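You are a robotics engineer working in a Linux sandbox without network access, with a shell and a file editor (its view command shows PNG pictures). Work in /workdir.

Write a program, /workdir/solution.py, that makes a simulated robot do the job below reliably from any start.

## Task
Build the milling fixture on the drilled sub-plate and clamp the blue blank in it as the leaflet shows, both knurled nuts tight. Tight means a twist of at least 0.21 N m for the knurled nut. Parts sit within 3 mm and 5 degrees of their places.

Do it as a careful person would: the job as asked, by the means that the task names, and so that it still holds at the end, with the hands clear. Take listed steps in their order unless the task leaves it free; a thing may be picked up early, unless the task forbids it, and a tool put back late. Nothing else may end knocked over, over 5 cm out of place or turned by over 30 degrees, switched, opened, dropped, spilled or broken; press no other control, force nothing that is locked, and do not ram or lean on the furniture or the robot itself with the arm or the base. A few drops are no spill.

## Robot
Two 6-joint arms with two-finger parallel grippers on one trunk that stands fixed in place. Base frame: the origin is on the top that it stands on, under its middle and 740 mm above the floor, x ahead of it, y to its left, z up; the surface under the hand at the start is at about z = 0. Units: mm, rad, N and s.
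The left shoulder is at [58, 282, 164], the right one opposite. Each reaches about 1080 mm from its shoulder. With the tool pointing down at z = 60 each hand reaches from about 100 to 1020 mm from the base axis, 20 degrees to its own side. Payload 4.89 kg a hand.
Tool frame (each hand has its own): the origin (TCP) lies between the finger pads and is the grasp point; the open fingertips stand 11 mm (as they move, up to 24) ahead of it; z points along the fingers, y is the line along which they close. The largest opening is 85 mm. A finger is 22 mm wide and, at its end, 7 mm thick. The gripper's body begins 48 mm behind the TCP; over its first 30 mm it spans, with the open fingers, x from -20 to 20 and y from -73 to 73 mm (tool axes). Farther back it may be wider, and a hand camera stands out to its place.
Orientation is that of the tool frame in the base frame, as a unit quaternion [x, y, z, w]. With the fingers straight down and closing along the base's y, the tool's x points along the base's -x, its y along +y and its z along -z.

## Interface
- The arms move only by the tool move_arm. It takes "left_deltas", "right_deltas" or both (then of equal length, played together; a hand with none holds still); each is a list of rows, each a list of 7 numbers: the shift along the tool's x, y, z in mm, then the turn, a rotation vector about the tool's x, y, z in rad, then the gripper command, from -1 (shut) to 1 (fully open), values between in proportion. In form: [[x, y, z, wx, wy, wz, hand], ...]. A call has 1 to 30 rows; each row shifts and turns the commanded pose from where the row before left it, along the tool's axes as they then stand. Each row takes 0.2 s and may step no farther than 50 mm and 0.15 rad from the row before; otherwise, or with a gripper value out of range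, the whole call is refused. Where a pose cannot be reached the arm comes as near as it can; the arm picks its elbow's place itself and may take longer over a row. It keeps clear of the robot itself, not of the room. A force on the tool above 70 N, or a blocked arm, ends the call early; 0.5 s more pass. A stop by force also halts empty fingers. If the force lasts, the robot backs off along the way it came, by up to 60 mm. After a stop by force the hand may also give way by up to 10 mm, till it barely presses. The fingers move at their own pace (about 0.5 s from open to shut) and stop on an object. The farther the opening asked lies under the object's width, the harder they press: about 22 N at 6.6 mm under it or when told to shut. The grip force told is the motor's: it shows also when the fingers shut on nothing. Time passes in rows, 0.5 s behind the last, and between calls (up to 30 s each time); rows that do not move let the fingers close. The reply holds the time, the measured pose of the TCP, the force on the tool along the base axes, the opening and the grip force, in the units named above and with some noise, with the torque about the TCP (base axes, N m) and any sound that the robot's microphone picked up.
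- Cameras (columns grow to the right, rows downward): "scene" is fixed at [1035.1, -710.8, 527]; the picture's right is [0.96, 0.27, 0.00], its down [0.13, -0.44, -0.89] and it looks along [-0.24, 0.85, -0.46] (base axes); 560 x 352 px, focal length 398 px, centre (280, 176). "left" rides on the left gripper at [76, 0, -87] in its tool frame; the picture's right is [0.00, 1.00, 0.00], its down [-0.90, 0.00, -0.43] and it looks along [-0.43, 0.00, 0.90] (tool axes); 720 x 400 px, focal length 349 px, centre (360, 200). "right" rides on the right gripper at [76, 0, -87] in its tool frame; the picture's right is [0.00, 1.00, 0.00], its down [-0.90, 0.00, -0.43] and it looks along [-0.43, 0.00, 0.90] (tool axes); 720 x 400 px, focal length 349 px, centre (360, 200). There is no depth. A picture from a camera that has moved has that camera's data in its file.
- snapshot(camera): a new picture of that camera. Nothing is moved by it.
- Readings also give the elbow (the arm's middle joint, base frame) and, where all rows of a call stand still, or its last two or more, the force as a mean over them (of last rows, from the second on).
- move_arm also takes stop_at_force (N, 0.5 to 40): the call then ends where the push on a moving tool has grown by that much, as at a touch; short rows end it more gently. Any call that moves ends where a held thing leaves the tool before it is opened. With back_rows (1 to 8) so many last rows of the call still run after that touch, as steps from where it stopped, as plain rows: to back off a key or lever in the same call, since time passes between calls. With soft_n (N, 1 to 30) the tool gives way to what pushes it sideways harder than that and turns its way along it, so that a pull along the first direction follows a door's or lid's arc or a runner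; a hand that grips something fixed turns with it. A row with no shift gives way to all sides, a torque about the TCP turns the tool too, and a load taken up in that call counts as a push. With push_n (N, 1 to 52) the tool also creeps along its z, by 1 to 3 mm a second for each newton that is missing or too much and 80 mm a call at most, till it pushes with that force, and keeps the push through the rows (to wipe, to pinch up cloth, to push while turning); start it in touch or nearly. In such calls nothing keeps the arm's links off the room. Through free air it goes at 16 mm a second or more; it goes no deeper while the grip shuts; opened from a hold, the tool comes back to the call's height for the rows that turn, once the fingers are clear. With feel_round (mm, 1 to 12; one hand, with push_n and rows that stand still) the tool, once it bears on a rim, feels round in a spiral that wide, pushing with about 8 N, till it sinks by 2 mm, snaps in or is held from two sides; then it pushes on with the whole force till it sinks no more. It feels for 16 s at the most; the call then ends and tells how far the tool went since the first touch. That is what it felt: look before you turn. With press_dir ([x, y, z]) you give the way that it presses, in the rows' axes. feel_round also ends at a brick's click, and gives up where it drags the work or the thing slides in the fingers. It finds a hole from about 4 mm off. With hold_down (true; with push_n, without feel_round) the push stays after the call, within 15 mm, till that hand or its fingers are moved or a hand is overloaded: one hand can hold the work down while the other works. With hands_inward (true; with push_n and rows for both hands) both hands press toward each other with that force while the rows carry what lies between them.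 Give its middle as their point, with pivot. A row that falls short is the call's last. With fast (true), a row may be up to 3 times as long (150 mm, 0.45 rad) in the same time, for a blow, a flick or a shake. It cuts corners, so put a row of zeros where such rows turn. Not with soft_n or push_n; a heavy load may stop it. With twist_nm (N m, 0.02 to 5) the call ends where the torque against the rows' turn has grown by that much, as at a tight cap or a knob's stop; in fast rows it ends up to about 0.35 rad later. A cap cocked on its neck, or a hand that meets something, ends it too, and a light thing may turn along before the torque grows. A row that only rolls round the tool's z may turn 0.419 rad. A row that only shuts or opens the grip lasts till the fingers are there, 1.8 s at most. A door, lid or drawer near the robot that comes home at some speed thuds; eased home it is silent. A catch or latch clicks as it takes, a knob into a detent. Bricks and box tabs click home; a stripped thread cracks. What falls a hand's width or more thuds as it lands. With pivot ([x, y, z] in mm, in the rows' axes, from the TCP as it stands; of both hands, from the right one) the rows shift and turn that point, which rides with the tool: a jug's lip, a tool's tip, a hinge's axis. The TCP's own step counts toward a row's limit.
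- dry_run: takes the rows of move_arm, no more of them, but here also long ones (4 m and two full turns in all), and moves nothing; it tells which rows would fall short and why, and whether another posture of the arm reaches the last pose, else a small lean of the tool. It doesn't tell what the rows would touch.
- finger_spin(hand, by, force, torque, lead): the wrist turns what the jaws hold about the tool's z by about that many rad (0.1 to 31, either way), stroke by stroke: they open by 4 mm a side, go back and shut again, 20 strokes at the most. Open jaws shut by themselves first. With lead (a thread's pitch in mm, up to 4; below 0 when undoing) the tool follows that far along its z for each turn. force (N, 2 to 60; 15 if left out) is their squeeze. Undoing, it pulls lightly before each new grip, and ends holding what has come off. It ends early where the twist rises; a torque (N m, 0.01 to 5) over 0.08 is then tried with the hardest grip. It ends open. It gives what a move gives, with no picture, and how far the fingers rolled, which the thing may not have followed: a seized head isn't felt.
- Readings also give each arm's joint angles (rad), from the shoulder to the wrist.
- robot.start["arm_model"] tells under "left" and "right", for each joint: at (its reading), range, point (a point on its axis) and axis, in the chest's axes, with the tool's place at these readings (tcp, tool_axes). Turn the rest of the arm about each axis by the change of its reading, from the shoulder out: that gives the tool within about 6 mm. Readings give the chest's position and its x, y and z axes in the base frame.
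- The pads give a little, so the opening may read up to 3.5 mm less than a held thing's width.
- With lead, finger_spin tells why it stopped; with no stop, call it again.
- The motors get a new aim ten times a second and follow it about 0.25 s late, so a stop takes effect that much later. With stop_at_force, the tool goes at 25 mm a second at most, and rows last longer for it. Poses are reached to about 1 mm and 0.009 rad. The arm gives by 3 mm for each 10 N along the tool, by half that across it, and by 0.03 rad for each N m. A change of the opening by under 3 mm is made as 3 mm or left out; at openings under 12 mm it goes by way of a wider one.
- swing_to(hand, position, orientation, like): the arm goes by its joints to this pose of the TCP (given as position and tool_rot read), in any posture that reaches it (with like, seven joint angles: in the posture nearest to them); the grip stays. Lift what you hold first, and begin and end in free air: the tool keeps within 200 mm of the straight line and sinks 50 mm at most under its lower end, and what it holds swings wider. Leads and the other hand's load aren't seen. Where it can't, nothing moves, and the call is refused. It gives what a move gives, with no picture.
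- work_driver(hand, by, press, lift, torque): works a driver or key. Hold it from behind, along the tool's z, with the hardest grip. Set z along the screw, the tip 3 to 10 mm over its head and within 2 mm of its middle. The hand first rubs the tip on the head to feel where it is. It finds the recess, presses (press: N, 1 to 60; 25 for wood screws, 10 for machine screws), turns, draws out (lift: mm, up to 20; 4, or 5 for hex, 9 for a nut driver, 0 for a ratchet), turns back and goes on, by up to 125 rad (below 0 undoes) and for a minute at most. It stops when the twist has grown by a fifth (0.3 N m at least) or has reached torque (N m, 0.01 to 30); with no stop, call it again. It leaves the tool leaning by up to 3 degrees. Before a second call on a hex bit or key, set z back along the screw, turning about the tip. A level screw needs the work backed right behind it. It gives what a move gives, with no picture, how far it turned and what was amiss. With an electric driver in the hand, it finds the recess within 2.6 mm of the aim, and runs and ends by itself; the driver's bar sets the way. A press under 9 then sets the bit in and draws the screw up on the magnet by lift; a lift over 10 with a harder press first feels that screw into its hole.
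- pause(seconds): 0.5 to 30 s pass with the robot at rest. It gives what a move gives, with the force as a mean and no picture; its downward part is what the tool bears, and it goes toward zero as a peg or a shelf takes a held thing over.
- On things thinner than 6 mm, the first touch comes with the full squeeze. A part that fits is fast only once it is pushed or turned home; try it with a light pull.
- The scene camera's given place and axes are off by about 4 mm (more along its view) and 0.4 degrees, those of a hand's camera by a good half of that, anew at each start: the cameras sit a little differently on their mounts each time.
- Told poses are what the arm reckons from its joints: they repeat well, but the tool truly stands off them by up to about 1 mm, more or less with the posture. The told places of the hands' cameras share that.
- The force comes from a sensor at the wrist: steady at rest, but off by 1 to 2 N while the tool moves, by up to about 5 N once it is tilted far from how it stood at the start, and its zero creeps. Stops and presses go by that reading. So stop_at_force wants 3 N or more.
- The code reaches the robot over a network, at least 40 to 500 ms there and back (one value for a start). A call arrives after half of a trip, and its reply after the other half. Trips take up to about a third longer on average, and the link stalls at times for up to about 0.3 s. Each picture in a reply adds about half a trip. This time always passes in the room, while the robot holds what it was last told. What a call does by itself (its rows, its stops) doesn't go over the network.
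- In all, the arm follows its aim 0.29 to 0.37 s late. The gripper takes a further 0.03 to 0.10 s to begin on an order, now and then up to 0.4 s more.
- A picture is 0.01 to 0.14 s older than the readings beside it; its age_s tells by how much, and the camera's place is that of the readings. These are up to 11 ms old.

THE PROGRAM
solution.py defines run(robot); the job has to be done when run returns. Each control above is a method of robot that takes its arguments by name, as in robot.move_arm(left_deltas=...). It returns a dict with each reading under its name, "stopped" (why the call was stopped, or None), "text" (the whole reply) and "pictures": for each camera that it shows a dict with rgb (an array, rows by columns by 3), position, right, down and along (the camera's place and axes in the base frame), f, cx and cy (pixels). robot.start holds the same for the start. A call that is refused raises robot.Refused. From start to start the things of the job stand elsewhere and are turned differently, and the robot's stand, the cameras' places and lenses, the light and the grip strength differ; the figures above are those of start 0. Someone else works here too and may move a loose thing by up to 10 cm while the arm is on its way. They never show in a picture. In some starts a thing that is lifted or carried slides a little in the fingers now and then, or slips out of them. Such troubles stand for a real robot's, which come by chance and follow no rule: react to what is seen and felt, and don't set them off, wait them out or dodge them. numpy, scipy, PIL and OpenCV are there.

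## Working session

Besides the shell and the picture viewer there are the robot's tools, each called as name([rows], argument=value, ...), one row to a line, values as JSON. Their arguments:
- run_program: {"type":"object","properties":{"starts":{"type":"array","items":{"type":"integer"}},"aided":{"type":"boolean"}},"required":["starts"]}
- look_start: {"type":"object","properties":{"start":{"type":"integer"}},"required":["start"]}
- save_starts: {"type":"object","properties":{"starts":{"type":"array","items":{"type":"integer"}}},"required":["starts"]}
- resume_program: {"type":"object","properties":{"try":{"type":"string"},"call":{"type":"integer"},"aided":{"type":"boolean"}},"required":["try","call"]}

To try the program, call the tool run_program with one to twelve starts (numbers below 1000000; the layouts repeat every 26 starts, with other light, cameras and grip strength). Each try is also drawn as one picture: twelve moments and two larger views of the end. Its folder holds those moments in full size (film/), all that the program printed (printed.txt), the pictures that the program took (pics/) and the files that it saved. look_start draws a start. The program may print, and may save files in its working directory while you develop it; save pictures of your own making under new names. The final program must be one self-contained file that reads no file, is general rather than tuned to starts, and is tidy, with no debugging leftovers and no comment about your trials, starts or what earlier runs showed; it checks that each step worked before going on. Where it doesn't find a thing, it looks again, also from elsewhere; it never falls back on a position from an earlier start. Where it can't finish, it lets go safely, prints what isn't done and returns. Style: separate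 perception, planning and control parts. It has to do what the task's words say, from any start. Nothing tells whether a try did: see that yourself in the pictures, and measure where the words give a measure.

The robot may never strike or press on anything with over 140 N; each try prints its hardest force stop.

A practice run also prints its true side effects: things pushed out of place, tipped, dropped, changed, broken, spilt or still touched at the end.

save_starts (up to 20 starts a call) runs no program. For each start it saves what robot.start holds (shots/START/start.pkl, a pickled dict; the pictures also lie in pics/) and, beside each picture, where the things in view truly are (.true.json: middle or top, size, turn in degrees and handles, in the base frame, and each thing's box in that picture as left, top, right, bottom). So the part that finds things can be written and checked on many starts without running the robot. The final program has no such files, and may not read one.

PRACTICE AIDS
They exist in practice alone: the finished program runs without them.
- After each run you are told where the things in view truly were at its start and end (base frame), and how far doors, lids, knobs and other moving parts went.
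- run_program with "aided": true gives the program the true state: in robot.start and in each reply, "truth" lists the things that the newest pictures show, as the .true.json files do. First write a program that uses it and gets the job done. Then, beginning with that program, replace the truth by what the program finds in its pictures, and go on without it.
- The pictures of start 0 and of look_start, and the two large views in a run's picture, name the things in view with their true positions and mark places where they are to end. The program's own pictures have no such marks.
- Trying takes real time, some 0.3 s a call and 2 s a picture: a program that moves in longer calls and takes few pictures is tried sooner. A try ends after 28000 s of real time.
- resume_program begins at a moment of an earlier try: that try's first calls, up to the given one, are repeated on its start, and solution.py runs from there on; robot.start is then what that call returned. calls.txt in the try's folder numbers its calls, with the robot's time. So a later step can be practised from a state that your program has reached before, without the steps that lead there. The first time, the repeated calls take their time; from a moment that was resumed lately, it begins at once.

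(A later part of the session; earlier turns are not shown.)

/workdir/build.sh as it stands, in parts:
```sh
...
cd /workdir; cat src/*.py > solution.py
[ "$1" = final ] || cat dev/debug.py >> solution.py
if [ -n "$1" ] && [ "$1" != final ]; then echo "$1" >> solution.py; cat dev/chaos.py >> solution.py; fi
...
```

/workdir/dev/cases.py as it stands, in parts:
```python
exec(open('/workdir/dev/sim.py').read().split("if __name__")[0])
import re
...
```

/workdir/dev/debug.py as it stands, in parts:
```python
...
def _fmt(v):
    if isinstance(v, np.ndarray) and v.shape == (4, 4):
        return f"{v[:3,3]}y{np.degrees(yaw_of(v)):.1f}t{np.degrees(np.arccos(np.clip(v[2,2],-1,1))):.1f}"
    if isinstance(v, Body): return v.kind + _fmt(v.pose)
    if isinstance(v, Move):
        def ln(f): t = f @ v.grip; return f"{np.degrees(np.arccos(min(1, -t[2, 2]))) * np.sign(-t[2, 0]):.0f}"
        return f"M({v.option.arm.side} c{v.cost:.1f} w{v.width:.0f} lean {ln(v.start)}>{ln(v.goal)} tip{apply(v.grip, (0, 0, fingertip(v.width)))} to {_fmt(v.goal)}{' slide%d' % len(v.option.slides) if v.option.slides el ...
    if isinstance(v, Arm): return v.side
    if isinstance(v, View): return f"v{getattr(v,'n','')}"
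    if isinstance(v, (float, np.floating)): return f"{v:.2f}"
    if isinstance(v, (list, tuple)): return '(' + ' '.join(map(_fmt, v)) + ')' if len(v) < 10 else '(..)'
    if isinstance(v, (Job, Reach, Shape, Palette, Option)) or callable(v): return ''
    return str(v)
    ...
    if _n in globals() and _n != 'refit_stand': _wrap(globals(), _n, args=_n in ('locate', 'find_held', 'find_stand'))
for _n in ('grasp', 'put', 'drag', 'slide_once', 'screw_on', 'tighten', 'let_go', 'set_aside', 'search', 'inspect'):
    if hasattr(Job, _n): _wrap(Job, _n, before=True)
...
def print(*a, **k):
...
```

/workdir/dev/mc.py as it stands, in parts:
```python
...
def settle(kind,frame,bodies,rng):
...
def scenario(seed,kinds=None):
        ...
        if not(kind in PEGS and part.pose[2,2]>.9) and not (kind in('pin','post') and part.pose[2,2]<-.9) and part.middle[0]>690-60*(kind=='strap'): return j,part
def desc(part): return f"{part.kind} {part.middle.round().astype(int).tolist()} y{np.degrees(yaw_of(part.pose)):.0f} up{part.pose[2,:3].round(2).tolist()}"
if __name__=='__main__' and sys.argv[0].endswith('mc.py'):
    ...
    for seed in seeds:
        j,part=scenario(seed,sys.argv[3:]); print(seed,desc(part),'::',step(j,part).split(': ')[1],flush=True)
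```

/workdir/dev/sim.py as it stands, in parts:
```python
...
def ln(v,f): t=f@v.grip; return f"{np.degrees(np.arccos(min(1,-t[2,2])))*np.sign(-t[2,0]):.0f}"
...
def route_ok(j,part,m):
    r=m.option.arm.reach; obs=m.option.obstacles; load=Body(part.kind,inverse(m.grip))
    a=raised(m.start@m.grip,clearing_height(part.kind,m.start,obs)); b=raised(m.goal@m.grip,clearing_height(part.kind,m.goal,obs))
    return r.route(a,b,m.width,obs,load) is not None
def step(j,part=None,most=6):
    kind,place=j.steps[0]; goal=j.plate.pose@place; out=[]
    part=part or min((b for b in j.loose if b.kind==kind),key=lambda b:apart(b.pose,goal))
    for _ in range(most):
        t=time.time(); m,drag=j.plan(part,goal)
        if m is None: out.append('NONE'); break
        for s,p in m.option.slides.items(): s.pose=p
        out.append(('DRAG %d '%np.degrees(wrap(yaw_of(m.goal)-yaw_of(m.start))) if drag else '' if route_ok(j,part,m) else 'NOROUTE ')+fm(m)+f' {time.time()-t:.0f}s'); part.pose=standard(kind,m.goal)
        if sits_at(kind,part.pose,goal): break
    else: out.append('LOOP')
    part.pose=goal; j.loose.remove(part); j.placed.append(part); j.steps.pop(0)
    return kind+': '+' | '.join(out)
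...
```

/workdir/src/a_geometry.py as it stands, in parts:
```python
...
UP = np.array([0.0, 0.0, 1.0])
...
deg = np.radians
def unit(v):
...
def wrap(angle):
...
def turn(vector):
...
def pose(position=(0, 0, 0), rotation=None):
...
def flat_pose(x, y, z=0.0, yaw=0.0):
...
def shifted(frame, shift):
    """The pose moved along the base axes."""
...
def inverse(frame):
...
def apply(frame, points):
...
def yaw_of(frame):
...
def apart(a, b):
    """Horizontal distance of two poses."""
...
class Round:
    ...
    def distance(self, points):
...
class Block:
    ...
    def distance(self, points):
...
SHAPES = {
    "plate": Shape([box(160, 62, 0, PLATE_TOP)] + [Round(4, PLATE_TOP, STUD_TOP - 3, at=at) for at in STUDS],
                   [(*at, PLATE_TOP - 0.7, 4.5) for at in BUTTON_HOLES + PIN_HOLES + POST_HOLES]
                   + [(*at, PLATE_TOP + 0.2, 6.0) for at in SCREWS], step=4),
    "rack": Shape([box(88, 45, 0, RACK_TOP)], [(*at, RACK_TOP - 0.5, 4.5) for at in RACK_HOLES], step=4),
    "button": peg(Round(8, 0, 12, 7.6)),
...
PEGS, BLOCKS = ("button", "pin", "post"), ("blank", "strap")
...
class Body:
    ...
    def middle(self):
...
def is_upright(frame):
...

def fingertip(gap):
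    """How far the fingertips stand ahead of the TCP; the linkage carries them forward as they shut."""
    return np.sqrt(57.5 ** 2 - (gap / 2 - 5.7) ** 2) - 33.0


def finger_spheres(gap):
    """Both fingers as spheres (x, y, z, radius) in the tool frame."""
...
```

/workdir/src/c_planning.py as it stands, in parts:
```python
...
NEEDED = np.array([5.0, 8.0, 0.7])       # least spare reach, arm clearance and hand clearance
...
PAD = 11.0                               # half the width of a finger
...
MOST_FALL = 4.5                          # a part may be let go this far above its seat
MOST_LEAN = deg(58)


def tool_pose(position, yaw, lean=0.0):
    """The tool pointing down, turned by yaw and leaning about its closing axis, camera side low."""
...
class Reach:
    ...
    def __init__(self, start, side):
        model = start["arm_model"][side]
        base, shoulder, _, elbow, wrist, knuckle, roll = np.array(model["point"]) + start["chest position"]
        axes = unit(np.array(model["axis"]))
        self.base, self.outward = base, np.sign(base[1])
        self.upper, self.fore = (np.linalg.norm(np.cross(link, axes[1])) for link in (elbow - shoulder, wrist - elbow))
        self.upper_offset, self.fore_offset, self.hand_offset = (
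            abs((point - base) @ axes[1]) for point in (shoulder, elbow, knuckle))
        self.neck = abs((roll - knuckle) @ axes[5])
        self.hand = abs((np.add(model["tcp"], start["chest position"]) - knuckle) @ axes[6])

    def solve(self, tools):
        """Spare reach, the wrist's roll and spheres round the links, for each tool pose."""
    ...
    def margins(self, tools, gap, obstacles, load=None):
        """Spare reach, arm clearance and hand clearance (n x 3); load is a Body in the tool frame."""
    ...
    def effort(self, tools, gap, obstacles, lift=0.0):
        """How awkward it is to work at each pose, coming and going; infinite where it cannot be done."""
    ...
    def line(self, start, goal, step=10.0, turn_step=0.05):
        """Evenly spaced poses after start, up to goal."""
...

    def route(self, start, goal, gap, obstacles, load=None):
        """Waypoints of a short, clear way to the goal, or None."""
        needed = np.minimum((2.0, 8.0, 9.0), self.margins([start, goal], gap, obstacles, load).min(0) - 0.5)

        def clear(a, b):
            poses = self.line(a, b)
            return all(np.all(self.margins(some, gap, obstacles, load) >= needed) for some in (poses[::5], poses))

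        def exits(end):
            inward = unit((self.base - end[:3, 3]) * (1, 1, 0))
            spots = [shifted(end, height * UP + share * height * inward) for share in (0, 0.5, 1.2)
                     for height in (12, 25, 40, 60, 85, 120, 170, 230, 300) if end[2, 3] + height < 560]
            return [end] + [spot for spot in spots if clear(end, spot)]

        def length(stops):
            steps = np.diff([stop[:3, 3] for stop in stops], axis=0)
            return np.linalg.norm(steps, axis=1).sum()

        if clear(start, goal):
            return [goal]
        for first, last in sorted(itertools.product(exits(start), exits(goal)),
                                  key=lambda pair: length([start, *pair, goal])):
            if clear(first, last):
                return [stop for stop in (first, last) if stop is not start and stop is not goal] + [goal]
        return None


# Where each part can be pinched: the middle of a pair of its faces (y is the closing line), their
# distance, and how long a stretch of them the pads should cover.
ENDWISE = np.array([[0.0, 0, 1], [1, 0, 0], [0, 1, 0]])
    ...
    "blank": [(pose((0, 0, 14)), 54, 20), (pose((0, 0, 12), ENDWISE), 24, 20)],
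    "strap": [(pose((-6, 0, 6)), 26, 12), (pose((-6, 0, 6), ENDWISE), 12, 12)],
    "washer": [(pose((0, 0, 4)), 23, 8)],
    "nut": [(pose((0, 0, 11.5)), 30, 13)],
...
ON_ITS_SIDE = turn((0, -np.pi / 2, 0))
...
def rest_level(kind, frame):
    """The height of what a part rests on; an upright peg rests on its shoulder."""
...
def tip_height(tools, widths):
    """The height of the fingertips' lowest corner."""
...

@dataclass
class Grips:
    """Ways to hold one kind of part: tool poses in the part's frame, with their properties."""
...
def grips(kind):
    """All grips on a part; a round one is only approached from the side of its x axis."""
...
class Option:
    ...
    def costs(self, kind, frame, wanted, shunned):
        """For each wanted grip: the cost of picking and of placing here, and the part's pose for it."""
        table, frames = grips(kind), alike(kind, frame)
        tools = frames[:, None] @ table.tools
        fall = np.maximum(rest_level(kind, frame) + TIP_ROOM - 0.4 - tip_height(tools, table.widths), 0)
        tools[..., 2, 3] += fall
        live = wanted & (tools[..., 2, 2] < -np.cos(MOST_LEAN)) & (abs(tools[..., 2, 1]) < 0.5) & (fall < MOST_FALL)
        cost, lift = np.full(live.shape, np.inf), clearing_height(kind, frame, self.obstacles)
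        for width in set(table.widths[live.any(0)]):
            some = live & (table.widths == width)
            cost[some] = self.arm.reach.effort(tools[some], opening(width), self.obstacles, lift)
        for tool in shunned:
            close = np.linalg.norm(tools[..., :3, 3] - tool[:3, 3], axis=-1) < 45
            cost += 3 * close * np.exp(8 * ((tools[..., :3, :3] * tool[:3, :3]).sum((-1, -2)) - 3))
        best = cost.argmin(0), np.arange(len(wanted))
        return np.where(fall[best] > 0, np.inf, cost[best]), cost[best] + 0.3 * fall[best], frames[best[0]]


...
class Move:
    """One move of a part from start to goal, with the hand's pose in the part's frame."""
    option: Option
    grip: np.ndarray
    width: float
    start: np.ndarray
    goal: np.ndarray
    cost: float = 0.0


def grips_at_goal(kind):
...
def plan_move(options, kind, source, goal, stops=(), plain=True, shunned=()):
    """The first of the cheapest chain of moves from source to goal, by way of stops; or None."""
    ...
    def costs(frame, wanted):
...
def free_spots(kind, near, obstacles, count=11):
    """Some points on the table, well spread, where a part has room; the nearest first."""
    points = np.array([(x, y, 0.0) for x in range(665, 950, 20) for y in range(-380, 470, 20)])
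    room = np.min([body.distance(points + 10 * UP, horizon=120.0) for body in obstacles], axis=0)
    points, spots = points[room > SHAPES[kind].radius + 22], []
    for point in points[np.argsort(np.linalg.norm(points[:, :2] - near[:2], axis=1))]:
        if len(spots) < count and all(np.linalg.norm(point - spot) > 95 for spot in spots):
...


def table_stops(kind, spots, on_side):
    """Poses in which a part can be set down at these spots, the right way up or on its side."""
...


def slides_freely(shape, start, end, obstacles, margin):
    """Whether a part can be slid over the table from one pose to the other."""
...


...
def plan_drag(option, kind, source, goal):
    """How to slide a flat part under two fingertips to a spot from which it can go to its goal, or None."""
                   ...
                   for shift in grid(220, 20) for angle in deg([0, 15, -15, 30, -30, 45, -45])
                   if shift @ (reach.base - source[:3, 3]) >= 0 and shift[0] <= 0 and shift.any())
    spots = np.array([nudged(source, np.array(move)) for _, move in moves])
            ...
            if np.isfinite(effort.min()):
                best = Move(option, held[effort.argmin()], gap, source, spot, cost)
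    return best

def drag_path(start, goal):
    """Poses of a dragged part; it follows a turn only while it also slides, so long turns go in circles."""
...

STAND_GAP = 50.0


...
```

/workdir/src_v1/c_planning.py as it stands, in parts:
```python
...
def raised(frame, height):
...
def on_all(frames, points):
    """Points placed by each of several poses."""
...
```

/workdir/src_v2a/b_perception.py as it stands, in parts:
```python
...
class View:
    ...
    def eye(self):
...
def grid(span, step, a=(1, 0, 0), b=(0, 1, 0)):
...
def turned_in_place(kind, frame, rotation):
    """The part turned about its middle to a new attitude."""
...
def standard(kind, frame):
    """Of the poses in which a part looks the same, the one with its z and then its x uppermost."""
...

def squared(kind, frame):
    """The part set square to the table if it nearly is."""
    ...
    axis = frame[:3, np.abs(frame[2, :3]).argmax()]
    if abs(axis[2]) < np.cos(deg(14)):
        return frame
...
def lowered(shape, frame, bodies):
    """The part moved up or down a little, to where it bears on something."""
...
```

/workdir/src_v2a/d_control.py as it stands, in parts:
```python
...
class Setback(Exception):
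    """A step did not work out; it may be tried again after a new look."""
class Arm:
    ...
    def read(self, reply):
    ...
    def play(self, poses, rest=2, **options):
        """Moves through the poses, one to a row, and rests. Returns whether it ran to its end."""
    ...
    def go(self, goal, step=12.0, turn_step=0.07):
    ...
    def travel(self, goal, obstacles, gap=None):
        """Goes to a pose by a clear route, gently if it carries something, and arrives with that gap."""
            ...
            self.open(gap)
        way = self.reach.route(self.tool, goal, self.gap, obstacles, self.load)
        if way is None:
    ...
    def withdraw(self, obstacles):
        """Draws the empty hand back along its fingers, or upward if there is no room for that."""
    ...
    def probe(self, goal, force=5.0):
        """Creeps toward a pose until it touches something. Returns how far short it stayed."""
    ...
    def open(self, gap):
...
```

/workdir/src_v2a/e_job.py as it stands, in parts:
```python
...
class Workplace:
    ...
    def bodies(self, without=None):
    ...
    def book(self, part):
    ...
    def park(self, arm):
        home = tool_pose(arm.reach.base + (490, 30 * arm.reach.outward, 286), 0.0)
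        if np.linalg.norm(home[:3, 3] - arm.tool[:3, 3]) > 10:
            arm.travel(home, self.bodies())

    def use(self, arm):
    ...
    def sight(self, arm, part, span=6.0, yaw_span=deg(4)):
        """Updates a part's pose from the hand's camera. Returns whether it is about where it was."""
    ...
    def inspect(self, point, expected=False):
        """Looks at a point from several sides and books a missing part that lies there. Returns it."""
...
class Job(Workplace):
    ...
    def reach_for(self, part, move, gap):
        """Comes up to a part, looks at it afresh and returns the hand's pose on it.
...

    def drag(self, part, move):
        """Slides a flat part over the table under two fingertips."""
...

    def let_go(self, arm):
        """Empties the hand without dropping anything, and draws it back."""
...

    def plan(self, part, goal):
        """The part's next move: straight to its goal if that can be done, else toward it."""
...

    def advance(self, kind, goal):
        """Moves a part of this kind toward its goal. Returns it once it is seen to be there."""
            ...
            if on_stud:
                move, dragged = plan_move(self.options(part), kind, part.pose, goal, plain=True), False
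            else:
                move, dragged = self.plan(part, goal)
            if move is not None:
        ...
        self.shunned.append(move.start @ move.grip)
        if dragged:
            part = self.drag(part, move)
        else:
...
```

```bash
cd /workdir && python3 - <<'E'
p='src/c_planning.py'; s=open(p).read()
def rep(a,b,n=1):
    global s
    assert s.count(a)>=1,a
    s=s.replace(a,b,n)
rep("(abs(tools[..., 2, 1]) < 0.5)","(abs(tools[..., 2, 1]) < 0.72)")
rep('''    "strap": [(pose((-6, 0, 6)), 26, 12), (pose((-6, 0, 6), ENDWISE), 12, 12)],
''','''    "strap": [(pose((-6, 0, 6)), 26, 12), (pose((-6, 0, 6), ENDWISE), 12, 12)],
''')
rep('''    goal: np.ndarray
    cost: float = 0.0
''','''    goal: np.ndarray
    cost: float
    manner: str = "carry"
''')
rep("for y in range(-380, 470, 20)","for y in range(-340, 470, 20)")
old=s[s.index("def table_stops("):s.index("def slides_freely(")]
rep(old,'''def table_stops(kind, spots, attitude):
    """Poses in which a part can be set down at these spots in an attitude, if it can rest like that."""
    up = attitude[2, 2]
    if kind in PEGS and (up > 0.5 or up < -0.5 and kind != "button") or kind == "washer" and abs(up) < 0.5:
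        return []
    rest = pose(rotation=attitude)
    rest = shifted(rest, -apply(rest, SHAPES[kind].middle) * (1, 1, 0) - rest_level(kind, rest) * UP)
    yaws = np.arange(0, 180 if kind == "blank" else 360, 36) if kind in BLOCKS or abs(up) < 0.5 else [0]
    return [flat_pose(*spot, deg(yaw)) @ rest for spot in spots for yaw in yaws]


''')
rep('''                   if shift @ (reach.base - source[:3, 3]) >= 0 and shift[0] <= 0 and shift.any())''',
    '''                   if shift[0] <= max(0.0, FARTHEST - source[0, 3]) and shift.any())''')
rep("best = Move(option, held[effort.argmin()], gap, source, spot, cost)",'best = Move(option, held[effort.argmin()], gap, source, spot, cost, "drag")')
rep('''MOST_LEAN = deg(58)
''','''MOST_LEAN = deg(58)
FARTHEST = 1000.0                        # no part is moved farther ahead than this, toward the table's edge
''')
rep('''STAND_GAP = 50.0
''','''PUSH_GAP = 2.0


def push_shifts(part, obstacles):
    """Level shifts that nothing stands in the way of, first those that end in the open."""
    outline = apply(part.pose, part.shape.skin) * (1, 1, 0) + 10 * UP

    def awkwardness(shift):
        room = min(body.distance(outline + shift).min() for body in obstacles)
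        return np.linalg.norm(shift) + 0.5 * max(0.0, part.middle[0] + shift[0] - 850) - 3 * min(room, 30.0)

    shifts = [length * np.array([np.cos(a), np.sin(a), 0]) for length in (30, 60, 90) for a in np.arange(16) * np.pi / 8]
    start = raised(part.pose, 3.0)
    return sorted((shift for shift in shifts if part.middle[0] + shift[0] < max(FARTHEST, part.middle[0])
                   and slides_freely(part.shape, start, shifted(start, shift), obstacles, 0.5)), key=awkwardness)


def plan_push(option, part, shift, shunned):
    """How to shove a part that cannot be gripped by this shift, with the side of the fingertips; or None."""
    reach, way = option.arm.reach, unit(shift)
    section = part.middle + grid(part.shape.radius, 1.0, way, UP)
    top = section[part.distance(section) < 0, 2].max()
    tools = np.array([tool_pose(part.middle, np.arctan2(way[1], way[0]) + deg(yaw), deg(lean))
                      for yaw in range(0, 360, 30) for lean in (0, -15, -30, -45, 15, 30)])
    tools[:, :3, 3] -= fingertip(PUSH_GAP) * tools[:, :3, 2]
    tools[:, 2, 3] += top - min(6.0, top - rest_level(part.kind, part.pose) - 2.5) - tip_height(tools, PUSH_GAP)
    tools = np.array([next(tool for tool in (shifted(tool, -back * way) for back in itertools.count(0, 2))
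                           if reach.margins([tool], PUSH_GAP, [part])[0, 2] > 2.4 or reach.solve(tool[None])[0][0] < 0) for tool in tools])
    cost = reach.effort(tools, PUSH_GAP, option.obstacles + [part]) + distrust(tools, shunned)
    for share in np.linspace(0.1, 1, 10):
        clear = np.all(reach.margins([shifted(tool, share * shift) for tool in tools], PUSH_GAP, option.obstacles) >= NEEDED, axis=1)
        cost[~clear] = np.inf
    if np.isinf(cost.min()):
        return None
    return Move(option, inverse(part.pose) @ tools[cost.argmin()], PUSH_GAP, part.pose, shifted(part.pose, shift), cost.min(), "push")


STAND_GAP = 50.0
''')
rep('''        for tool in shunned:
            close = np.linalg.norm(tools[..., :3, 3] - tool[:3, 3], axis=-1) < 45
            cost += 3 * close * np.exp(8 * ((tools[..., :3, :3] * tool[:3, :3]).sum((-1, -2)) - 3))
''','''        cost += distrust(tools, shunned)
''')
rep('''@dataclass
class Option:''','''def distrust(tools, shunned):
    """A cost for being like the hand poses that have already failed."""
    return sum(3 * (np.linalg.norm(tools[..., :3, 3] - tool[:3, 3], axis=-1) < 45)
               * np.exp(8 * ((tools[..., :3, :3] * tool[:3, :3]).sum((-1, -2)) - 3)) for tool in shunned)


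@dataclass
class Option:''')
open(p,'w').write(s)

p='src/e_job.py'; s=open(p).read()
old=s[s.index("    def plan(self, part, goal):"):s.index("    def advance(")]
rep(old,'''    def moves(self, part, goal):
        """Tries one way after another to bring a part nearer to its goal, the plainest first."""
        kind, options = part.kind, self.options(part)
        usual = [option for option in options if not (option.slides and kind in PEGS)]
        spots = free_spots(kind, goal[:3, 3], [body for option in options for body in option.obstacles])
        stops = table_stops(kind, spots, np.eye(3))
        if kind in PEGS:
            others = [body for body in self.loose + self.placed if body is not part]
            stops = [hole for hole in self.holes if apart(hole, part.pose) > 5 and apart(hole, goal) > 5
                     and all(body.distance(hole[None, :3, 3] + 5 * UP) > 13 for body in others)]
        yield plan_move(usual, kind, part.pose, goal, [], True, self.shunned)
        yield plan_move(usual, kind, part.pose, goal, stops, True, self.shunned)
        yield plan_move(options, kind, part.pose, goal, [], False, self.shunned)
        yield plan_move(options, kind, part.pose, goal, stops, False, self.shunned)
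        if kind in BLOCKS and is_upright(part.pose) and part.pose[2, 3] < 2:
            yield from (plan_drag(option, kind, part.pose, goal) for option in options)
        stops += table_stops(kind, spots, ON_ITS_SIDE)
        yield plan_move(options, kind, part.pose, goal, stops, False, self.shunned)
        stops += table_stops(kind, spots, squared(kind, part.pose, deg(55))[:3, :3])
        yield plan_move(options, kind, part.pose, goal, stops, False, self.shunned)
        for shift in push_shifts(part, self.bodies(part)):
            yield from (plan_push(option, part, shift, self.shunned) for option in options)

    def plan(self, part, goal):
        return next(filter(None, self.moves(part, goal)), None)

''')
open(p,'w').write(s)
p='src/b_perception.py'; s=open(p).read()
rep("def squared(kind, frame):","def squared(kind, frame, within=deg(14)):")
rep("np.cos(deg(14)):","np.cos(within):")
open(p,'w').write(s)

p='dev/sim.py'; s=open(p).read()
rep("m,drag=j.plan(part,goal)","m=j.plan(part,goal)")
rep("""('DRAG %d '%np.degrees(wrap(yaw_of(m.goal)-yaw_of(m.start))) if drag else""","""(m.manner.upper()+' %d '%np.degrees(wrap(yaw_of(m.goal)-yaw_of(m.start))) if m.manner!='carry' else""")
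rep("part.pose=standard(kind,m.goal)\n","part.pose=standard(kind,m.goal)\n        if m.manner=='push': part.pose=resettle(j,part); out[-1]+=' -> '+desc(part)\n")
rep("most=6","most=8")
open(p,'w').write(s)
p='dev/mc.py'; s=open(p).read()
rep("def desc(","""def resettle(j,part):
    part.pose=settle(part.kind,raised(part.pose,3.0),j.bodies(part),np.random.default_rng(1)); sq=squared(part.kind,part.pose,deg(3))
    return lowered(part.shape,sq,j.bodies(part))
def desc(""")
open(p,'w').write(s)
E
cat > dev/mc2 <<'E'
#!/bin/bash
# mc2 "args1" "args2"
cd /workdir; export OMP_NUM_THREADS=1 OPENBLAS_NUM_THREADS=1
(timeout ${T:-560} python3 dev/mc.py $1 > /tmp/m1.txt 2>&1 &  timeout ${T:-560} python3 dev/mc.py $2 > /tmp/m2.txt 2>&1; wait)
cat /tmp/m1.txt /tmp/m2.txt | sed 's/ c[0-9.]* / /g; s/, /,/g; s/-0\.0\([],]\)/0\1/g; s/\.0\([],]\)/\1/g; s/ -> [a-z]* / ->/g; s/\[835,110,36\]t0/G/; s/ [0-9]s//g' | grep -E "${G:-.}" | cut -c1-${W:-260}
E
chmod +x dev/mc2; dev/mc2 "0,1,2,3,5,7,10,14,15,16,17,19,21,22,23,25,26,27,28,30,35,39 blank" "101,105,107,109,110,116,124,134,137,138 strap"
```

```text
0 washer [924,342,4] y157 up[0,0,1] :: l w23 -0>0 [835,202,72]t0 S1
1 post [854,-78,10] y-45 up[1,0,0] :: PUSH 0 r w2 -0>-0 [813,-67,10]t90 ->[824,-78,10] y-137 up[1,0,0] | PUSH 0 r w2 -0>-0 [723,-67,10]t90 ->[734,-78,10] y-137 up[1,0,0] | r w20 -52>38 [835,-18,24]t0
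2 washer [912,256,4] y-115 up[0,0,1] :: l w23 0>0 [835,202,72]t0 S1
3 washer [927,273,4] y152 up[0,0,1] :: l w23 0>0 [835,202,72]t0 S1
5 strap [815,258,37] y67 up[0,-1,0] :: PUSH 0 l w2 -45>-45 [761,255,37]t90 S1 37s ->[755,258,13] y67 up[0,-1,0] | PUSH 0 l w2 -45>-45 [749,283,13]t90 S1 ->[744,285,13] y67 up[0,-1,0] | l w12 -52>38 [683,294,43]t90 25s | l w26 -52>38 [835,207,60]t0
7 nut [800,199,33] y94 up[0,0,1] :: l w30 0>0 [665,420,0]t0 24s | l w30 0>0 [835,202,80]t0
10 washer [884,251,28] y141 up[0,0,1] :: l w23 -0>0 [835,18,72]t0 S1
14 button [801,-232,25] y158 up[0.87,0,0.5] :: NONE
15 nut [801,216,33] y119 up[0,0,1] :: l w30 8>8 [665,420,0]t0 | l w30 0>0 [835,202,80]t0
16 blank [871,78,49] y96 up[0.15,0.2,0.97] :: l w54 -31>-38 G S1
17 washer [921,176,11] y21 up[1,0,0] :: PUSH 0 l w2 -30>-30 [945,196,11]t90 S2 25s ->[942,198,11] y-116 up[1,0,0] | PUSH 0 l w2 -15>-15 [938,229,11]t90 24s ->[942,228,11] y-116 up[1,0,0] | PUSH 0 l w2 15>15 [938,259,11]t90 23s ->[942,258,11] y-116 up[1,0,0] | 
19 strap [829,35,86] y120 up[-0.46,0.14,0.88] :: l w26 -29>0 [835,13,60]t0 S1
```

```bash
cd /workdir && python3 - <<'E'
def rep(a,b,n=1):
    global s
    assert s.count(a)>=1,a
    s=s.replace(a,b,n)
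p='dev/mc.py'; s=open(p).read()
rep("scenario(seed,sys.argv[3:])","scenario(seed,[a for a in sys.argv[2:] if a.isalpha()])")
rep("    part.pose=settle(part.kind,raised","""    if part.kind not in PEGS and abs(part.pose[2,2])<.2 and abs(j._way@part.pose[:3,2])>.95: part.pose=raised(turned_in_place(part.kind,part.pose,turn(np.cross(UP,j._way)*1.5)@part.pose[:3,:3]),5.)
    part.pose=settle(part.kind,raised""")
open(p,'w').write(s)
p='dev/sim.py'; s=open(p).read()
rep("if m.manner=='push': ","if m.manner=='push': j._way=unit((m.goal-m.start)[:3,3]); out[-1]='PUSH '+out[-1][7]+' '+ln(m,m.start)+f' {(m.goal-m.start)[:2,3].round().astype(int).tolist()} {time.time()-t:.0f}s'; ")
open(p,'w').write(s)
p='src/c_planning.py'; s=open(p).read()
old=s[s.index("def push_shifts("):s.index("STAND_GAP = 50.0")]
rep(old,'''def push_shifts(part, obstacles):
    """Level shifts that nothing is in the way of; first those that end in the open or tip the part flat."""
    points, start = apply(part.pose, part.shape.skin), raised(part.pose, 3.0)
    axis = part.pose[:3, 2 if abs(part.pose[2, 2]) < 0.7 else 0]
    ways = [turn((0, 0, angle)) @ unit(axis * (1, 1, 0)) for angle in np.arange(16) * np.pi / 8]

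    def awkwardness(shift):
        room = min(body.distance((points + shift) * (1, 1, 0) + 10 * UP).min() for body in obstacles)
        tips = np.ptp(points[:, 2]) > 1.4 * np.ptp(points @ unit(shift))
        return np.linalg.norm(shift) + 0.5 * max(0.0, part.middle[0] + shift[0] - 850) - 3 * min(room, 30.0) - 80 * tips

    return sorted((shift for length in (30, 60, 90) for shift in length * np.array(ways)
                   if part.middle[0] + shift[0] < max(FARTHEST, part.middle[0])
                   and slides_freely(part.shape, start, shifted(start, shift), obstacles, 0.5)), key=awkwardness)


def plan_push(option, part, shift, shunned):
    """How to shove a part that cannot be gripped, near its top and with the side of the fingers; or None."""
    reach, way = option.arm.reach, unit(shift)
    section = part.middle + grid(part.shape.radius, 1.0, way, UP)
    level = max(section[part.distance(section) < 0, 2].max() - 6.0, rest_level(part.kind, part.pose) + 2.5)
    tools = np.array([tool_pose(part.middle, np.arctan2(way[1], way[0]) + deg(yaw), deg(lean))
                      @ pose(-fingertip(PUSH_GAP) * UP) for yaw in range(0, 360, 30) for lean in range(-45, 31, 15)])
    tools[:, 2, 3] += level - tip_height(tools, PUSH_GAP)
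    fingers = finger_spheres(PUSH_GAP)
    for _ in range(60):
        tools[part.distance(on_all(tools, fingers[:, :3]), fingers[:, 3]).min(1) < 4.0, :3, 3] -= 2.0 * way
    cost = reach.effort(tools, PUSH_GAP, option.obstacles + [part]) + distrust(tools, shunned)
    for share in np.linspace(0.1, 1, 10):
        margins = reach.margins(pose(share * shift) @ tools, PUSH_GAP, option.obstacles)
        cost[np.any(margins < NEEDED, axis=1)] = np.inf
    if np.isinf(cost.min()):
        return None
    held = inverse(part.pose) @ tools[cost.argmin()]
    return Move(option, held, PUSH_GAP, part.pose, shifted(part.pose, shift), cost.min(), "push")


''')
open(p,'w').write(s)
E
dev/mc2 "0,1,2,3,5,7,10,14,15,16,17,19,21,22,23,25,26,27,28,30,35,39 blank" "101,105,107,109,110,116,124,134,137,138 strap"
```

```text
0 blank [926,82,23] y91 up[0,0.45,0.89] :: PUSH r -30 [30,0] ->[955,79,12] y95 up[0,0,1] | l w54 -38>-38 G S2
1 blank [861,122,50] y90 up[0,0.61,0.79] :: PUSH r -30 [90,0] ->[947,117,12] y91 up[0,0,1] | l w54 -30>-30 G S2
2 blank [931,103,23] y86 up[-0.03,0.38,0.92] :: PUSH l -15 [30,-2] ->[957,99,12] y87 up[0,0,1] | l w54 -53>-53 [685,420,0]t0 | l w54 0>0 G
3 blank [860,87,53] y97 up[0.06,0.53,0.84] :: PUSH r -30 [15,-26] ->[875,60,43] y101 up[0,0.29,0.96] | l w54 -34>-30 G S1
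5 blank [932,195,17] y92 up[0.06,-0.03,1] :: PUSH l 30 [25,-54] ->[957,141,12] y94 up[0,0,1] | l w54 -30>-30 G S1
7 blank [910,207,31] y79 up[-0.1,0.46,0.88] :: PUSH l 15 [6,29] ->[919,236,25] y89 up[-0.01,0.51,0.86] | PUSH l 15 [11,-28] ->[923,208,24] y91 up[0.01,0.47,0.88] | PUSH l 30 [0,-30] ->[924,178,23] y90 up[0,0.47,0.88] | PUSH l 0 [42,-42] ->[964,133,12] y92 up[0
10 blank [936,67,12] y85 up[0,0,1] :: DRAG 14 l w70 22>22 [956,87,0]t0 S2 | l w54 -30>-30 G
14 blank [858,116,53] y85 up[-0.04,0.6,0.8] :: PUSH r -15 [14,27] ->[875,145,36] y88 up[0,0,1] | PUSH l -0 [82,-37] ->[956,108,12] y88 up[0,0,1] | l w54 -37>-38 G
15 blank [934,216,25] y86 up[0.12,-0.18,0.98] :: PUSH l 0 [29,-85] ->[965,130,12] y87 up[0,0,1] | DRAG 14 l w70 22>22 [965,110,0]t0 | l w54 -30>-30 G
16 blank [917,110,27] y96 up[0.05,0.47,0.88] :: PUSH l 30 [46,-38] ->[961,70,12] y99 up[0,0,1] | l w54 -38>-38 G S2
17 blank [880,70,64] y74 up[-0.43,0.25,0.87] :: PUSH r -45 [86,-25] ->[968,47,12] y72 up[0,0,1] | DRAG 30 l w70 30>30 [968,87,0]t0 S1 | l w54 -38>-38 G
19 blank [925,233,24] y97 up[0,0.51,0.86] :: PUSH l -15 [-4,30] ->[921,262,24] y97 up[0,0.51,0.86] | PUSH l -15 [-4,30] ->[918,292,24] y97 up[0,0.51,0.86] | PUSH l -0 [-4,30] ->[914,322,24] y97 up[0,0.51,0.86] | PUSH l -0 [-4,30] ->[905,350,12] y96 up[0,0,1] |
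21 blank [928,154,28] y61 up[-0.14,0.24,0.96] :: PUSH l -15 [60,-7] ->[986,146,12] y60 up[0,0,1] | DRAG 30 l w70 30>30 [946,206,0]t0 | l w54 -38>-38 G
22 blank [885,72,40] y88 up[-0.01,0.3,0.95] :: PUSH r -30 [82,-37] ->[967,35,12] y86 up[0,0,1] | DRAG 0 r w70 30>30 [947,-65,0]t0 | r w54 -38>-38 G
23 blank [936,148,12] y98 up[0,0,1] :: DRAG 0 l w70 12>12 [956,148,0]t0 S2 | l w54 -23>-23 G
25 blank [884,64,36] y111 up[0,0,1] :: PUSH l 15 [90,-2] ->[974,62,12] y111 up[0,0,1] | l w54 -38>-38 G S1
26 blank [884,91,36] y100 up[0,0,1] :: PUSH l -30 [88,-19] ->[972,71,12] y100 up[0,0,1] | l w54 -37>-38 G
27 blank [920,91,24] y90 up[0,0.52,0.86] :: PUSH r -45 [30,0] ->[947,89,12] y89 up[0,0,1] | l w54 -30>-30 G S1
28 blank [940,256,17] y78 up[0.07,0.02,1] :: PUSH l 0 [5,-30] ->[945,229,12] y77 up[0,0,1] | l w54 -0>0 G S1
30 blank [879,145,36] y86 up[0,0,1] :: PUSH l 30 [81,-40] ->[960,105,12] y86 up[0,0,1] | DRAG 15 l w70 22>22 [960,225,0]t0 S1 | l w54 -30>-30 G
35 blank [869,112,49] y85 up[0,0.53,0.85] :: PUSH r -30 [90,-8] ->[958,101,12] y88 up[0,0,1] | l w54 -38>-38 G S2
39 blank [884,143,36] y102 up[0,0,1] :: PUSH l 0 [89,-16] ->[972,127,12] y102 up[0,0,1] | l w54 -30>-30 G
101 strap [837,279,25] y-153 up[0.32,0.51,0.8] :: l w26 -31>-23 [835,13,60]t0
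105 strap [859,12,52] y100 up[0.52,-0.01,0.85] :: PUSH r -15 [5,-30] ->[863,-14,30] y95 up[0,0,1] | NONE
107 strap [802,249,37] y-147 up[0,1,0] :: l w12 8>8 [801,335,13]t90 66s | l w12 -45>45 [827,446,43]t90 39s | l w26 37>-53 [835,13,60]t0 S1
109 strap [807,225,30] y-80 up[0,0,1] :: NONE
110 strap [840,303,14] y22 up[0,-0.96,-0.27] :: l w12 -16>-0 [660,416,13]t90 99s | l w12 -45>45 [703,234,43]t90 54s | l w26 -52>38 [835,207,60]t0 S1
116 strap [854,25,57] y100 up[0.63,-0.08,0.77] :: PUSH r -30 [5,-30] ->[864,-7,30] y98 up[0,0,1] | NONE
124 strap [812,233,36] y-82 up[0,0.54,0.84] :: NONE
134 strap [831,293,13] y172 up[0,1,0] :: PUSH l -45 [24,18] ->[855,311,13] y172 up[0,1,0] | l w12 37>-53 [660,416,43]t90 41s | l w26 -52>38 [835,207,60]t0
137 strap [819,272,30] y68 up[0,0,-1] :: l w26 -0>-0 [665,400,12]t180 63s | l w26 38>-53 [660,396,43]t90 33s | l w26 -52>38 [835,13,60]t0 S1
```

```bash
cd /workdir && python3 - <<'E'
def rep(a,b,n=1):
    global s
    assert s.count(a)>=1,a
    s=s.replace(a,b,n)
p='src/c_planning.py'; s=open(p).read()
old=s[s.index("def plan_push("):s.index("STAND_GAP = 50.0")]
rep(old,'''def plan_shove(option, part, shift, manner, shunned):
    """How to push a part near its top with the side of the shut fingers, or drag it under them; or None."""
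    reach, way, fingers = option.arm.reach, unit(shift), finger_spheres(SHOVE_GAP)
    tools = np.array([tool_pose(part.middle, np.arctan2(way[1], way[0]) + deg(yaw), deg(lean))
                      @ pose((-PAD * np.sign(lean), 0, -fingertip(SHOVE_GAP)))
                      for yaw in range(0, 360, 30) for lean in range(-45, 31, 15)])
    back, room, touched = UP, 0.0, []
    if manner == "push":
        section = part.middle + grid(part.shape.radius, 1.0, way, UP)
        level = max(section[part.distance(section) < 0, 2].max() - 6.0, rest_level(part.kind, part.pose) + 2.5)
        tools[:, 2, 3] += level - part.middle[2]
        back, room, touched = -way, 4.0, [part]
    for _ in range(100):
        tools[part.distance(on_all(tools, fingers[:, :3]), fingers[:, 3]).min(1) < room, :3, 3] += back
    cost = reach.effort(tools, SHOVE_GAP, option.obstacles + touched) + distrust(tools, shunned)
    for share in np.linspace(0.1, 1, 10):
        cost[np.any(reach.margins(pose(share * shift) @ tools, SHOVE_GAP, option.obstacles) < NEEDED, axis=1)] = np.inf
    if np.isinf(cost.min()):
        return None
    held = inverse(part.pose) @ tools[cost.argmin()]
    return Move(option, held, SHOVE_GAP, part.pose, shifted(part.pose, shift), cost.min(), manner)


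''')
rep("PUSH_GAP = 2.0","SHOVE_GAP = 2.0")
rep("def push_shifts(","def shove_shifts(")
rep('''    points, start = apply(part.pose, part.shape.skin), raised(part.pose, 3.0)
''','''    points, start = apply(part.pose, part.shape.skin), raised(part.pose, 1.5)
''')
# router: second, tighter pass
old=s[s.index("    def route("):s.index("# Where each part can be pinched")]
rep(old,'''    def route(self, start, goal, gap, obstacles, load=None, wanted=(2.0, 8.0, 9.0)):
        """Waypoints of a short, clear way to the goal, or None."""
        needed = np.minimum(wanted, self.margins([start, goal], gap, obstacles, load).min(0) - 0.5)

        def clear(a, b):
            poses = self.line(a, b)
            return all(np.all(self.margins(some, gap, obstacles, load) >= needed) for some in (poses[::5], poses))

        def exits(end):
            inward = unit((self.base - end[:3, 3]) * (1, 1, 0))
            spots = [shifted(end, height * UP + share * height * inward) for share in (0, 0.5, 1.2)
                     for height in (12, 25, 40, 60, 85, 120, 170, 230, 300) if end[2, 3] + height < 560]
            return [end] + [spot for spot in spots if clear(end, spot)]

        def length(stops):
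            steps = np.diff([stop[:3, 3] for stop in stops], axis=0)
            return np.linalg.norm(steps, axis=1).sum()

        if clear(start, goal):
            return [goal]
        for first, last in sorted(itertools.product(exits(start), exits(goal)),
                                  key=lambda pair: length([start, *pair, goal])):
            if clear(first, last):
                return [stop for stop in (first, last) if stop is not start and stop is not goal] + [goal]
        return None

    def any_route(self, start, goal, *hand):
        """A roomy way if there is one, else one that turns the hand at its rest, else a narrow one; or None."""
        rest = self.rest[:3, 3]
        for wanted in ((2.0, 8.0, 9.0), (0.0, 3.0, 3.0)):
            for stops in ([], [pose(rest, start[:3, :3]), pose(rest, goal[:3, :3])]):
                legs = [self.route(a, b, *hand, wanted) for a, b in itertools.pairwise([start, *stops, goal])]
                if all(legs):
                    return sum(legs, [])
        return None


''')
rep('''        self.neck = abs(''','''        self.rest = tool_pose(base + (490, 30 * self.outward, 286), 0.0)
        self.neck = abs(''')
open(p,'w').write(s)

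p='src/d_control.py'; s=open(p).read()
rep("self.reach.route(","self.reach.any_route(")
open(p,'w').write(s)

p='src/e_job.py'; s=open(p).read()
rep('''        home = tool_pose(arm.reach.base + (490, 30 * arm.reach.outward, 286), 0.0)
        if np.linalg.norm(home[:3, 3] - arm.tool[:3, 3]) > 10:
            arm.travel(home, self.bodies())
''','''        if np.linalg.norm((arm.reach.rest - arm.tool)[:3, 3]) > 10:
            arm.travel(arm.reach.rest, self.bodies())
''')
rep('''        for shift in push_shifts(part, self.bodies(part)):
            yield from (plan_push(option, part, shift, self.shunned) for option in options)
''','''        manners = ["push"] if kind in PEGS else ["push", "drag"]
        for shift, manner, option in itertools.product(shove_shifts(part, self.bodies(part)), manners, options):
            yield plan_shove(option, part, shift, manner, self.shunned)
''')
rep("if kind in BLOCKS and is_upright(part.pose) and part.pose[2, 3] < 2:","if kind in BLOCKS and lies_flat(part.pose):")
old=s[s.index("    def drag(self"):s.index("    def let_go(")]
rep(old,'''    def shove(self, part, move):
        """Drags a part along under the fingertips, or pushes it with their side."""
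        arm = move.option.arm
        touch = self.reach_for(part, move, move.width)
        if move.manner == "drag":
            arm.settle(raised(touch, 6.0))
            arm.probe(raised(touch, -6.0), 4.0)
            if abs(arm.height - touch[2, 3]) > 4.5:
                raise Setback(f"the fingers did not land on the {part.kind}")
            arm.go(raised(arm.tool, -3.5))
        elif arm.probe(touch) > 4:
            raise Setback(f"the fingers met something on their way to the {part.kind}")
        grip, path = inverse(part.pose) @ arm.tool, drag_path(part.pose, move.goal)
        arm.play([frame @ grip for frame in path], stop_at_force=25.0)
        part.pose = arm.tool @ inverse(grip)
        arm.go(raised(arm.tool, 10.0))
        part.pose = flat_pose(*part.pose[:2, 3], 0, yaw_of(part.pose)) if lies_flat(move.start) else part.pose
        self.last_seen = part.middle
        arm.withdraw(self.bodies() + [part])
        if lies_flat(move.start) and self.sight(arm, part, 14.0, deg(24)):
            return self.book(part)
        return self.inspect(self.last_seen, expected=True)

''')
rep('''                move, dragged = plan_move(self.options(part), kind, part.pose, goal, plain=True), False
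            else:
                move, dragged = self.plan(part, goal)''','''                move = plan_move(self.options(part), kind, part.pose, goal)
            else:
                move = self.plan(part, goal)''')
rep('''        if dragged:
            part = self.drag(part, move)''','''        if move.manner != "carry":
            part = self.shove(part, move)''')
open(p,'w').write(s)
p='src/a_geometry.py'; s=open(p).read()
rep('''def fingertip(gap):''','''def lies_flat(frame):
    """Whether a part lies the right way up on the table itself."""
    return is_upright(frame) and frame[2, 2] > 0 and frame[2, 3] < 2


def fingertip(gap):''')
open(p,'w').write(s)
p='dev/sim.py'; s=open(p).read()
rep("if m.manner=='push': ","if m.width<3: ")
rep("out[-1]='PUSH '+out[-1][7]","out[-1]=out[-1][:5]+out[-1][7]")
rep("r.route(","r.any_route(")
open(p,'w').write(s)
p='dev/debug.py'; s=open(p).read()
rep("'put', 'drag',","'put', 'shove',")
rep('''return f"M({v.option.arm.side} ''','''return f"M({v.manner} {v.option.arm.side} ''')
open(p,'w').write(s)
p='dev/ev'; s=open(p).read()
rep("> (drag|set_aside)","> (shove|set_aside)")
open(p,'w').write(s)
E
dev/mc2 "105,109,116,124 strap" "200 24 nut washer"
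```

```text
105 strap [859,12,52] y100 up[0.52,-0.01,0.85] :: DRAG r -30 [89,16] ->[947,30,6] y96 up[0,0,1] | l w26 -38>-38 [835,13,60]t0 S2
109 strap [807,225,30] y-80 up[0,0,1] :: DRAG l 0 [-89,-16] ->[718,209,6] y-80 up[0,0,1] | l w26 -0>0 [835,207,60]t0
116 strap [854,25,57] y100 up[0.63,-0.08,0.77] :: DRAG r -30 [88,-19] ->[942,7,6] y98 up[0,0,1] | l w26 -37>-38 [835,13,60]t0 S2
124 strap [812,233,36] y-82 up[0,0.54,0.84] :: DRAG l 0 [-89,-13] ->[726,219,6] y-86 up[0,0,1] | l w26 -0>0 [835,207,60]t0
200 washer [839,139,64] y-151 up[0,0,1] :: l w23 8>8 [835,18,72]t0
201 washer [809,271,28] y-90 up[0.17,0,0.99] :: l w23 -10>0 [835,202,72]t0
202 washer [858,165,64] y135 up[0,0,1] :: l w23 8>8 [835,18,72]t0
203 washer [892,364,4] y122 up[0,0,1] :: l w23 -0>0 [835,202,72]t0 S1
204 nut [924,100,9] y107 up[0,0,1] :: l w30 7>8 [845,320,0]t0 S2 | l w30 0>0 [835,18,80]t0
205 nut [882,321,9] y168 up[0,0,1] :: l w30 -0>0 [835,18,80]t0 S1
206 nut [943,221,9] y132 up[0,0,1] :: l w30 0>0 [835,18,80]t0 S1
207 washer [856,150,64] y140 up[0,0,1] :: l w23 8>8 [835,18,72]t0
208 nut [848,264,33] y-143 up[0,0,-1] :: l w30 -52>38 [768,409,15]t90 S1 100s | l w30 37>-53 [725,300,0]t0 | l w30 0>0 [835,202,80]t0
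209 nut [829,143,75] y-131 up[1,0,0] :: l w30 -15>-15 [728,251,15]t90 59s | l w30 -52>38 [845,320,0]t0 | l w30 0>0 [835,18,80]t0 S1
210 washer [869,305,4] y136 up[0,0,1] :: l w23 0>0 [835,202,72]t0 S1
211 washer [873,217,35] y21 up[1,0,0] :: DRAG l -0 [60,-6] 31s ->[933,211,11] y-118 up[1,0,0] | PUSH l -0 [19,-23] 27s ->[952,188,11] y-118 up[1,0,0] | PUSH l -15 [-19,23] 28s ->[933,211,11] y-118 up[1,0,0] | PUSH l -0 [19,-23] 24s ->[952,188,11] y-118 up[1,0,
212 washer [913,264,4] y-38 up[0,0,1] :: l w23 -0>0 [835,18,72]t0 S1
213 washer [819,122,72] y56 up[1,0,0] :: l w23 38>-53 [835,18,72]t0
214 washer [920,173,4] y115 up[0,0,1] :: l w23 8>8 [835,18,72]t0 S1
215 nut [1026,330,9] y153 up[0,0,1] :: l w30 -38>-38 [725,300,0]t0 S1 | l w30 0>0 [835,202,80]t0
216 nut [919,282,9] y135 up[0,0,-1] :: l w30 38>-53 [722,309,15]t90 S1 74s | l w30 -45>45 [885,400,0]t0 | l w30 0>0 [835,202,80]t0
217 nut [789,124,33] y134 up[0,0,1] :: l w30 0>0 [835,18,80]t0 S1
218 nut [899,146,33] y122 up[0.05,0.08,1] :: l w30 -25>-30 [725,300,0]t0 | l w30 0>0 [835,18,80]t0 S1
219 washer [884,332,4] y156 up[0,0,1] :: l w23 0>0 [835,18,72]t0 S1
220 nut [1004,302,9] y-160 up[0,0,1] :: l w30 -23>-23 [725,100,0]t0 S1 | l w30 0>0 [835,202,80]t0
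221 washer [841,288,4] y-48 up[0,0,1] :: l w23 0>0 [835,202,72]t0 S1
222 washer [885,213,28] y140 up[0,0,1] :: l w23 -0>0 [835,202,72]t0 S1
223 washer [894,302,4] y179 up[0,0,1] :: l w23 0>0 [835,202,72]t0 S1
```

```bash
cd /workdir && sed -i 's/> 1.4 \* np.ptp(points @ unit(shift))/> 1.55 * np.ptp(points @ unit(shift))/' src/c_planning.py && T=570 dev/mc2 "300 40 button pin post" "400 40 button pin post" | sed 's/ up\[1,0,0\]//g; s/ w[12][06]//g'
```

```text
300 button [859,19,32] y-102 :: l 37>-53 [835,168,24]t0 S2
301 button [805,-190,26] y178 :: PUSH r -0 [-60,0] ->[746,-190,8] y36 | r -0>0 [725,-40,8]t90 43s | r -52>38 [851,52,24]t0
302 post [752,115,10] y-86 :: l w55 0>0 [758,311,10]t90 35s | l -45>45 [835,238,24]t0
303 button [831,-129,26] y-174 :: r -0>0 [685,-260,8]t90 42s | r -52>38 [819,52,24]t0
304 post [825,186,34] y-2 :: l 45>-45 [835,238,24]t0 S1
305 button [862,-40,36] y-23 up[0,0,-1] :: r 38>-53 [725,-60,8]t90 49s | l -45>45 [819,52,24]t0 S1
306 post [821,-142,28] y-0 :: r -0>0 [700,25,10]t90 45s | l -45>45 [835,238,24]t0
307 post [848,-112,27] y18 :: r w55 -0>-0 [861,-340,10]t90 23s | r 37>-53 [835,-18,24]t0
400 post [890,77,34] y-150 :: l -15>-15 [660,335,10]t90 S1 34s | l -52>38 [835,238,24]t0
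401 pin [855,-67,8] y166 :: PUSH r 15 [-30,1] ->[825,-66,8] y65 | PUSH r 0 [-90,4] ->[735,-61,8] y65 | PUSH r -0 [-20,22] 81s ->[715,-39,8] y65 | PUSH r -0 [-1,-30] 85s ->[713,-69,8] y65 | PUSH r 0 [27,-13] 78s
402 post [779,204,34] y-30 :: l -0>0 [660,355,10]t90 40s | l -52>38 [835,238,24]t0
```

```bash
cd /workdir && python3 - <<'E'
def rep(a,b,n=1):
    global s
    assert s.count(a)>=1,a
    s=s.replace(a,b,n)
p='src/e_job.py'; s=open(p).read()
rep('''        stops += table_stops(kind, spots, ON_ITS_SIDE)
        yield plan_move(options, kind, part.pose, goal, stops, False, self.shunned)
        stops += table_stops(kind, spots, squared(kind, part.pose, deg(55))[:3, :3])
        yield plan_move(options, kind, part.pose, goal, stops, False, self.shunned)
''','''        stops += table_stops(kind, spots, ON_ITS_SIDE)
        as_it_lies = squared(kind, part.pose, deg(55))[:3, :3]
        if max(as_it_lies[2]) < 0.9 or as_it_lies[2, 1] > 0.9:
            stops += table_stops(kind, spots, as_it_lies)
        yield plan_move(options, kind, part.pose, goal, stops, False, self.shunned)
''')
open(p,'w').write(s)
E
cat > /tmp/b.py <<'E'
exec(open('/workdir/dev/mc.py').read().split("if __name__=='__main__' and sys.argv[0].endswith('mc")[0])
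j,p=scenario(401,['button','pin','post']); print(desc(p),j.steps[0][1][:3,3],[s.middle for s in j.stands]); goal=j.plate.pose@j.steps[0][1]
T=grips('pin'); W=np.ones(len(T.tools),bool)
p.pose=shifted(p.pose,(715-855,-39+67,0))
for o in j.options(p)[:2]+j.options(p)[-1:]:
    a=o.costs('pin',p.pose,W,())[0]; b=o.costs('pin',goal,W,())[1]
    ang=np.degrees(np.arctan2(-T.tools[:,0,2],-T.tools[:,2,2])).round()
    print(o.arm.side,len(o.slides),sorted(set(zip(ang[np.isfinite(a)].tolist(),T.widths[np.isfinite(a)].tolist()))),sorted(set(ang[np.isfinite(b)].tolist())))
    st=table_stops('pin',[np.array([725,-60,0.]),np.array([700,-200,0.])],ON_ITS_SIDE); n=0
    for s in st:
        pk,pt,_=o.costs('pin',s,W,()); n+=np.isfinite(pk+b).any()
    print(n,len(st))
i=np.flatnonzero((abs(ang-45)<9)&(T.widths==16)&(T.tools[:,1,1]>0)); rest=st[0]
for k in i: print(ang[k],apply(T.tools[k],(0,0,fingertip(16))),round(T.weakness[k],1),tip_height(T.tools[k],16).round(1),tip_height(rest@T.tools[k],16).round(1))
E
python3 /tmp/b.py
```

```text
pin [855, -67, 8] y166 up[1.0, -0.0, -0.0] [24.  0. 24.] [array([576.97,  21.78, 132.5 ]), array([213. , 110. , 132.5])]
right 0 [(53.0, 16), (60.0, 16), (68.0, 16), (75.0, 16), (82.0, 16), (90.0, 16), (90.0, 40), (98.0, 16)] [30.0, 38.0, 45.0]
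0 20
left 0 [(82.0, 16), (90.0, 16), (90.0, 40)] [-0.0, 7.0, 15.0, 22.0, 30.0, 38.0]
0 20
left 2 [(82.0, 16)] [-0.0, 7.0, 15.0, 22.0, 30.0, 38.0, 45.0]
0 20
53.0 [-5.36  0.   10.34] 1.3 1.6 -4.1
53.0 [-7.86  0.   10.31] 1.6 1.6 -6.6
53.0 [-3.56  0.   10.46] 2.3 1.7 -2.3
53.0 [ 0.27  0.   -1.1 ] 0.3 -9.8 1.6
53.0 [ 3.86  0.   -0.86] 1.9 -9.6 5.2
53.0 [ 0.39  0.   -2.9 ] 0.8 -11.6 1.7
53.0 [0.24 0.   1.4 ] 1.2 -7.3 1.5
45.0 [-5.3  0.   9.6] 1.4 1.8 -5.1
45.0 [-7.42  0.    9.6 ] 1.7 1.8 -7.2
45.0 [ 1.41  0.   -1.36] 0.4 -9.1 1.6
45.0 [ 4.95  0.   -0.66] 2.1 -8.4 5.2
45.0 [ 1.41  0.   -2.78] 0.8 -10.6 1.6
45.0 [1.41 0.   0.76] 1.2 -7.0 1.6
38.0 [-5.06  0.    8.26] 1.3 1.6 -5.8
38.0 [-7.56  0.    8.28] 1.6 1.6 -8.3
38.0 [ 2.23  0.   -1.12] 0.3 -7.8 1.5
38.0 [ 5.74  0.   -0.66] 2.0 -7.4 5.0
38.0 [ 2.42  0.   -2.53] 0.8 -9.2 1.7
```

```bash
cd /workdir && grep -h "CHAOS drop [a-z]* " runs/02[2-4]*/log.txt | awk '{print $5}' | sort | uniq -c; grep -l "CHAOS drop pin" runs/*/log.txt; for f in $(grep -l "CHAOS drop pin" runs/*/log.txt); do r=$(basename $(dirname $f)); W=200 dev/lg $r | grep -A60 "CHAOS drop pin" | grep -E "identify.*pin|plan =>" | head -4; done
```

```text
      6 blank
     11 button
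      1 nut
      1 post
      2 washer
```

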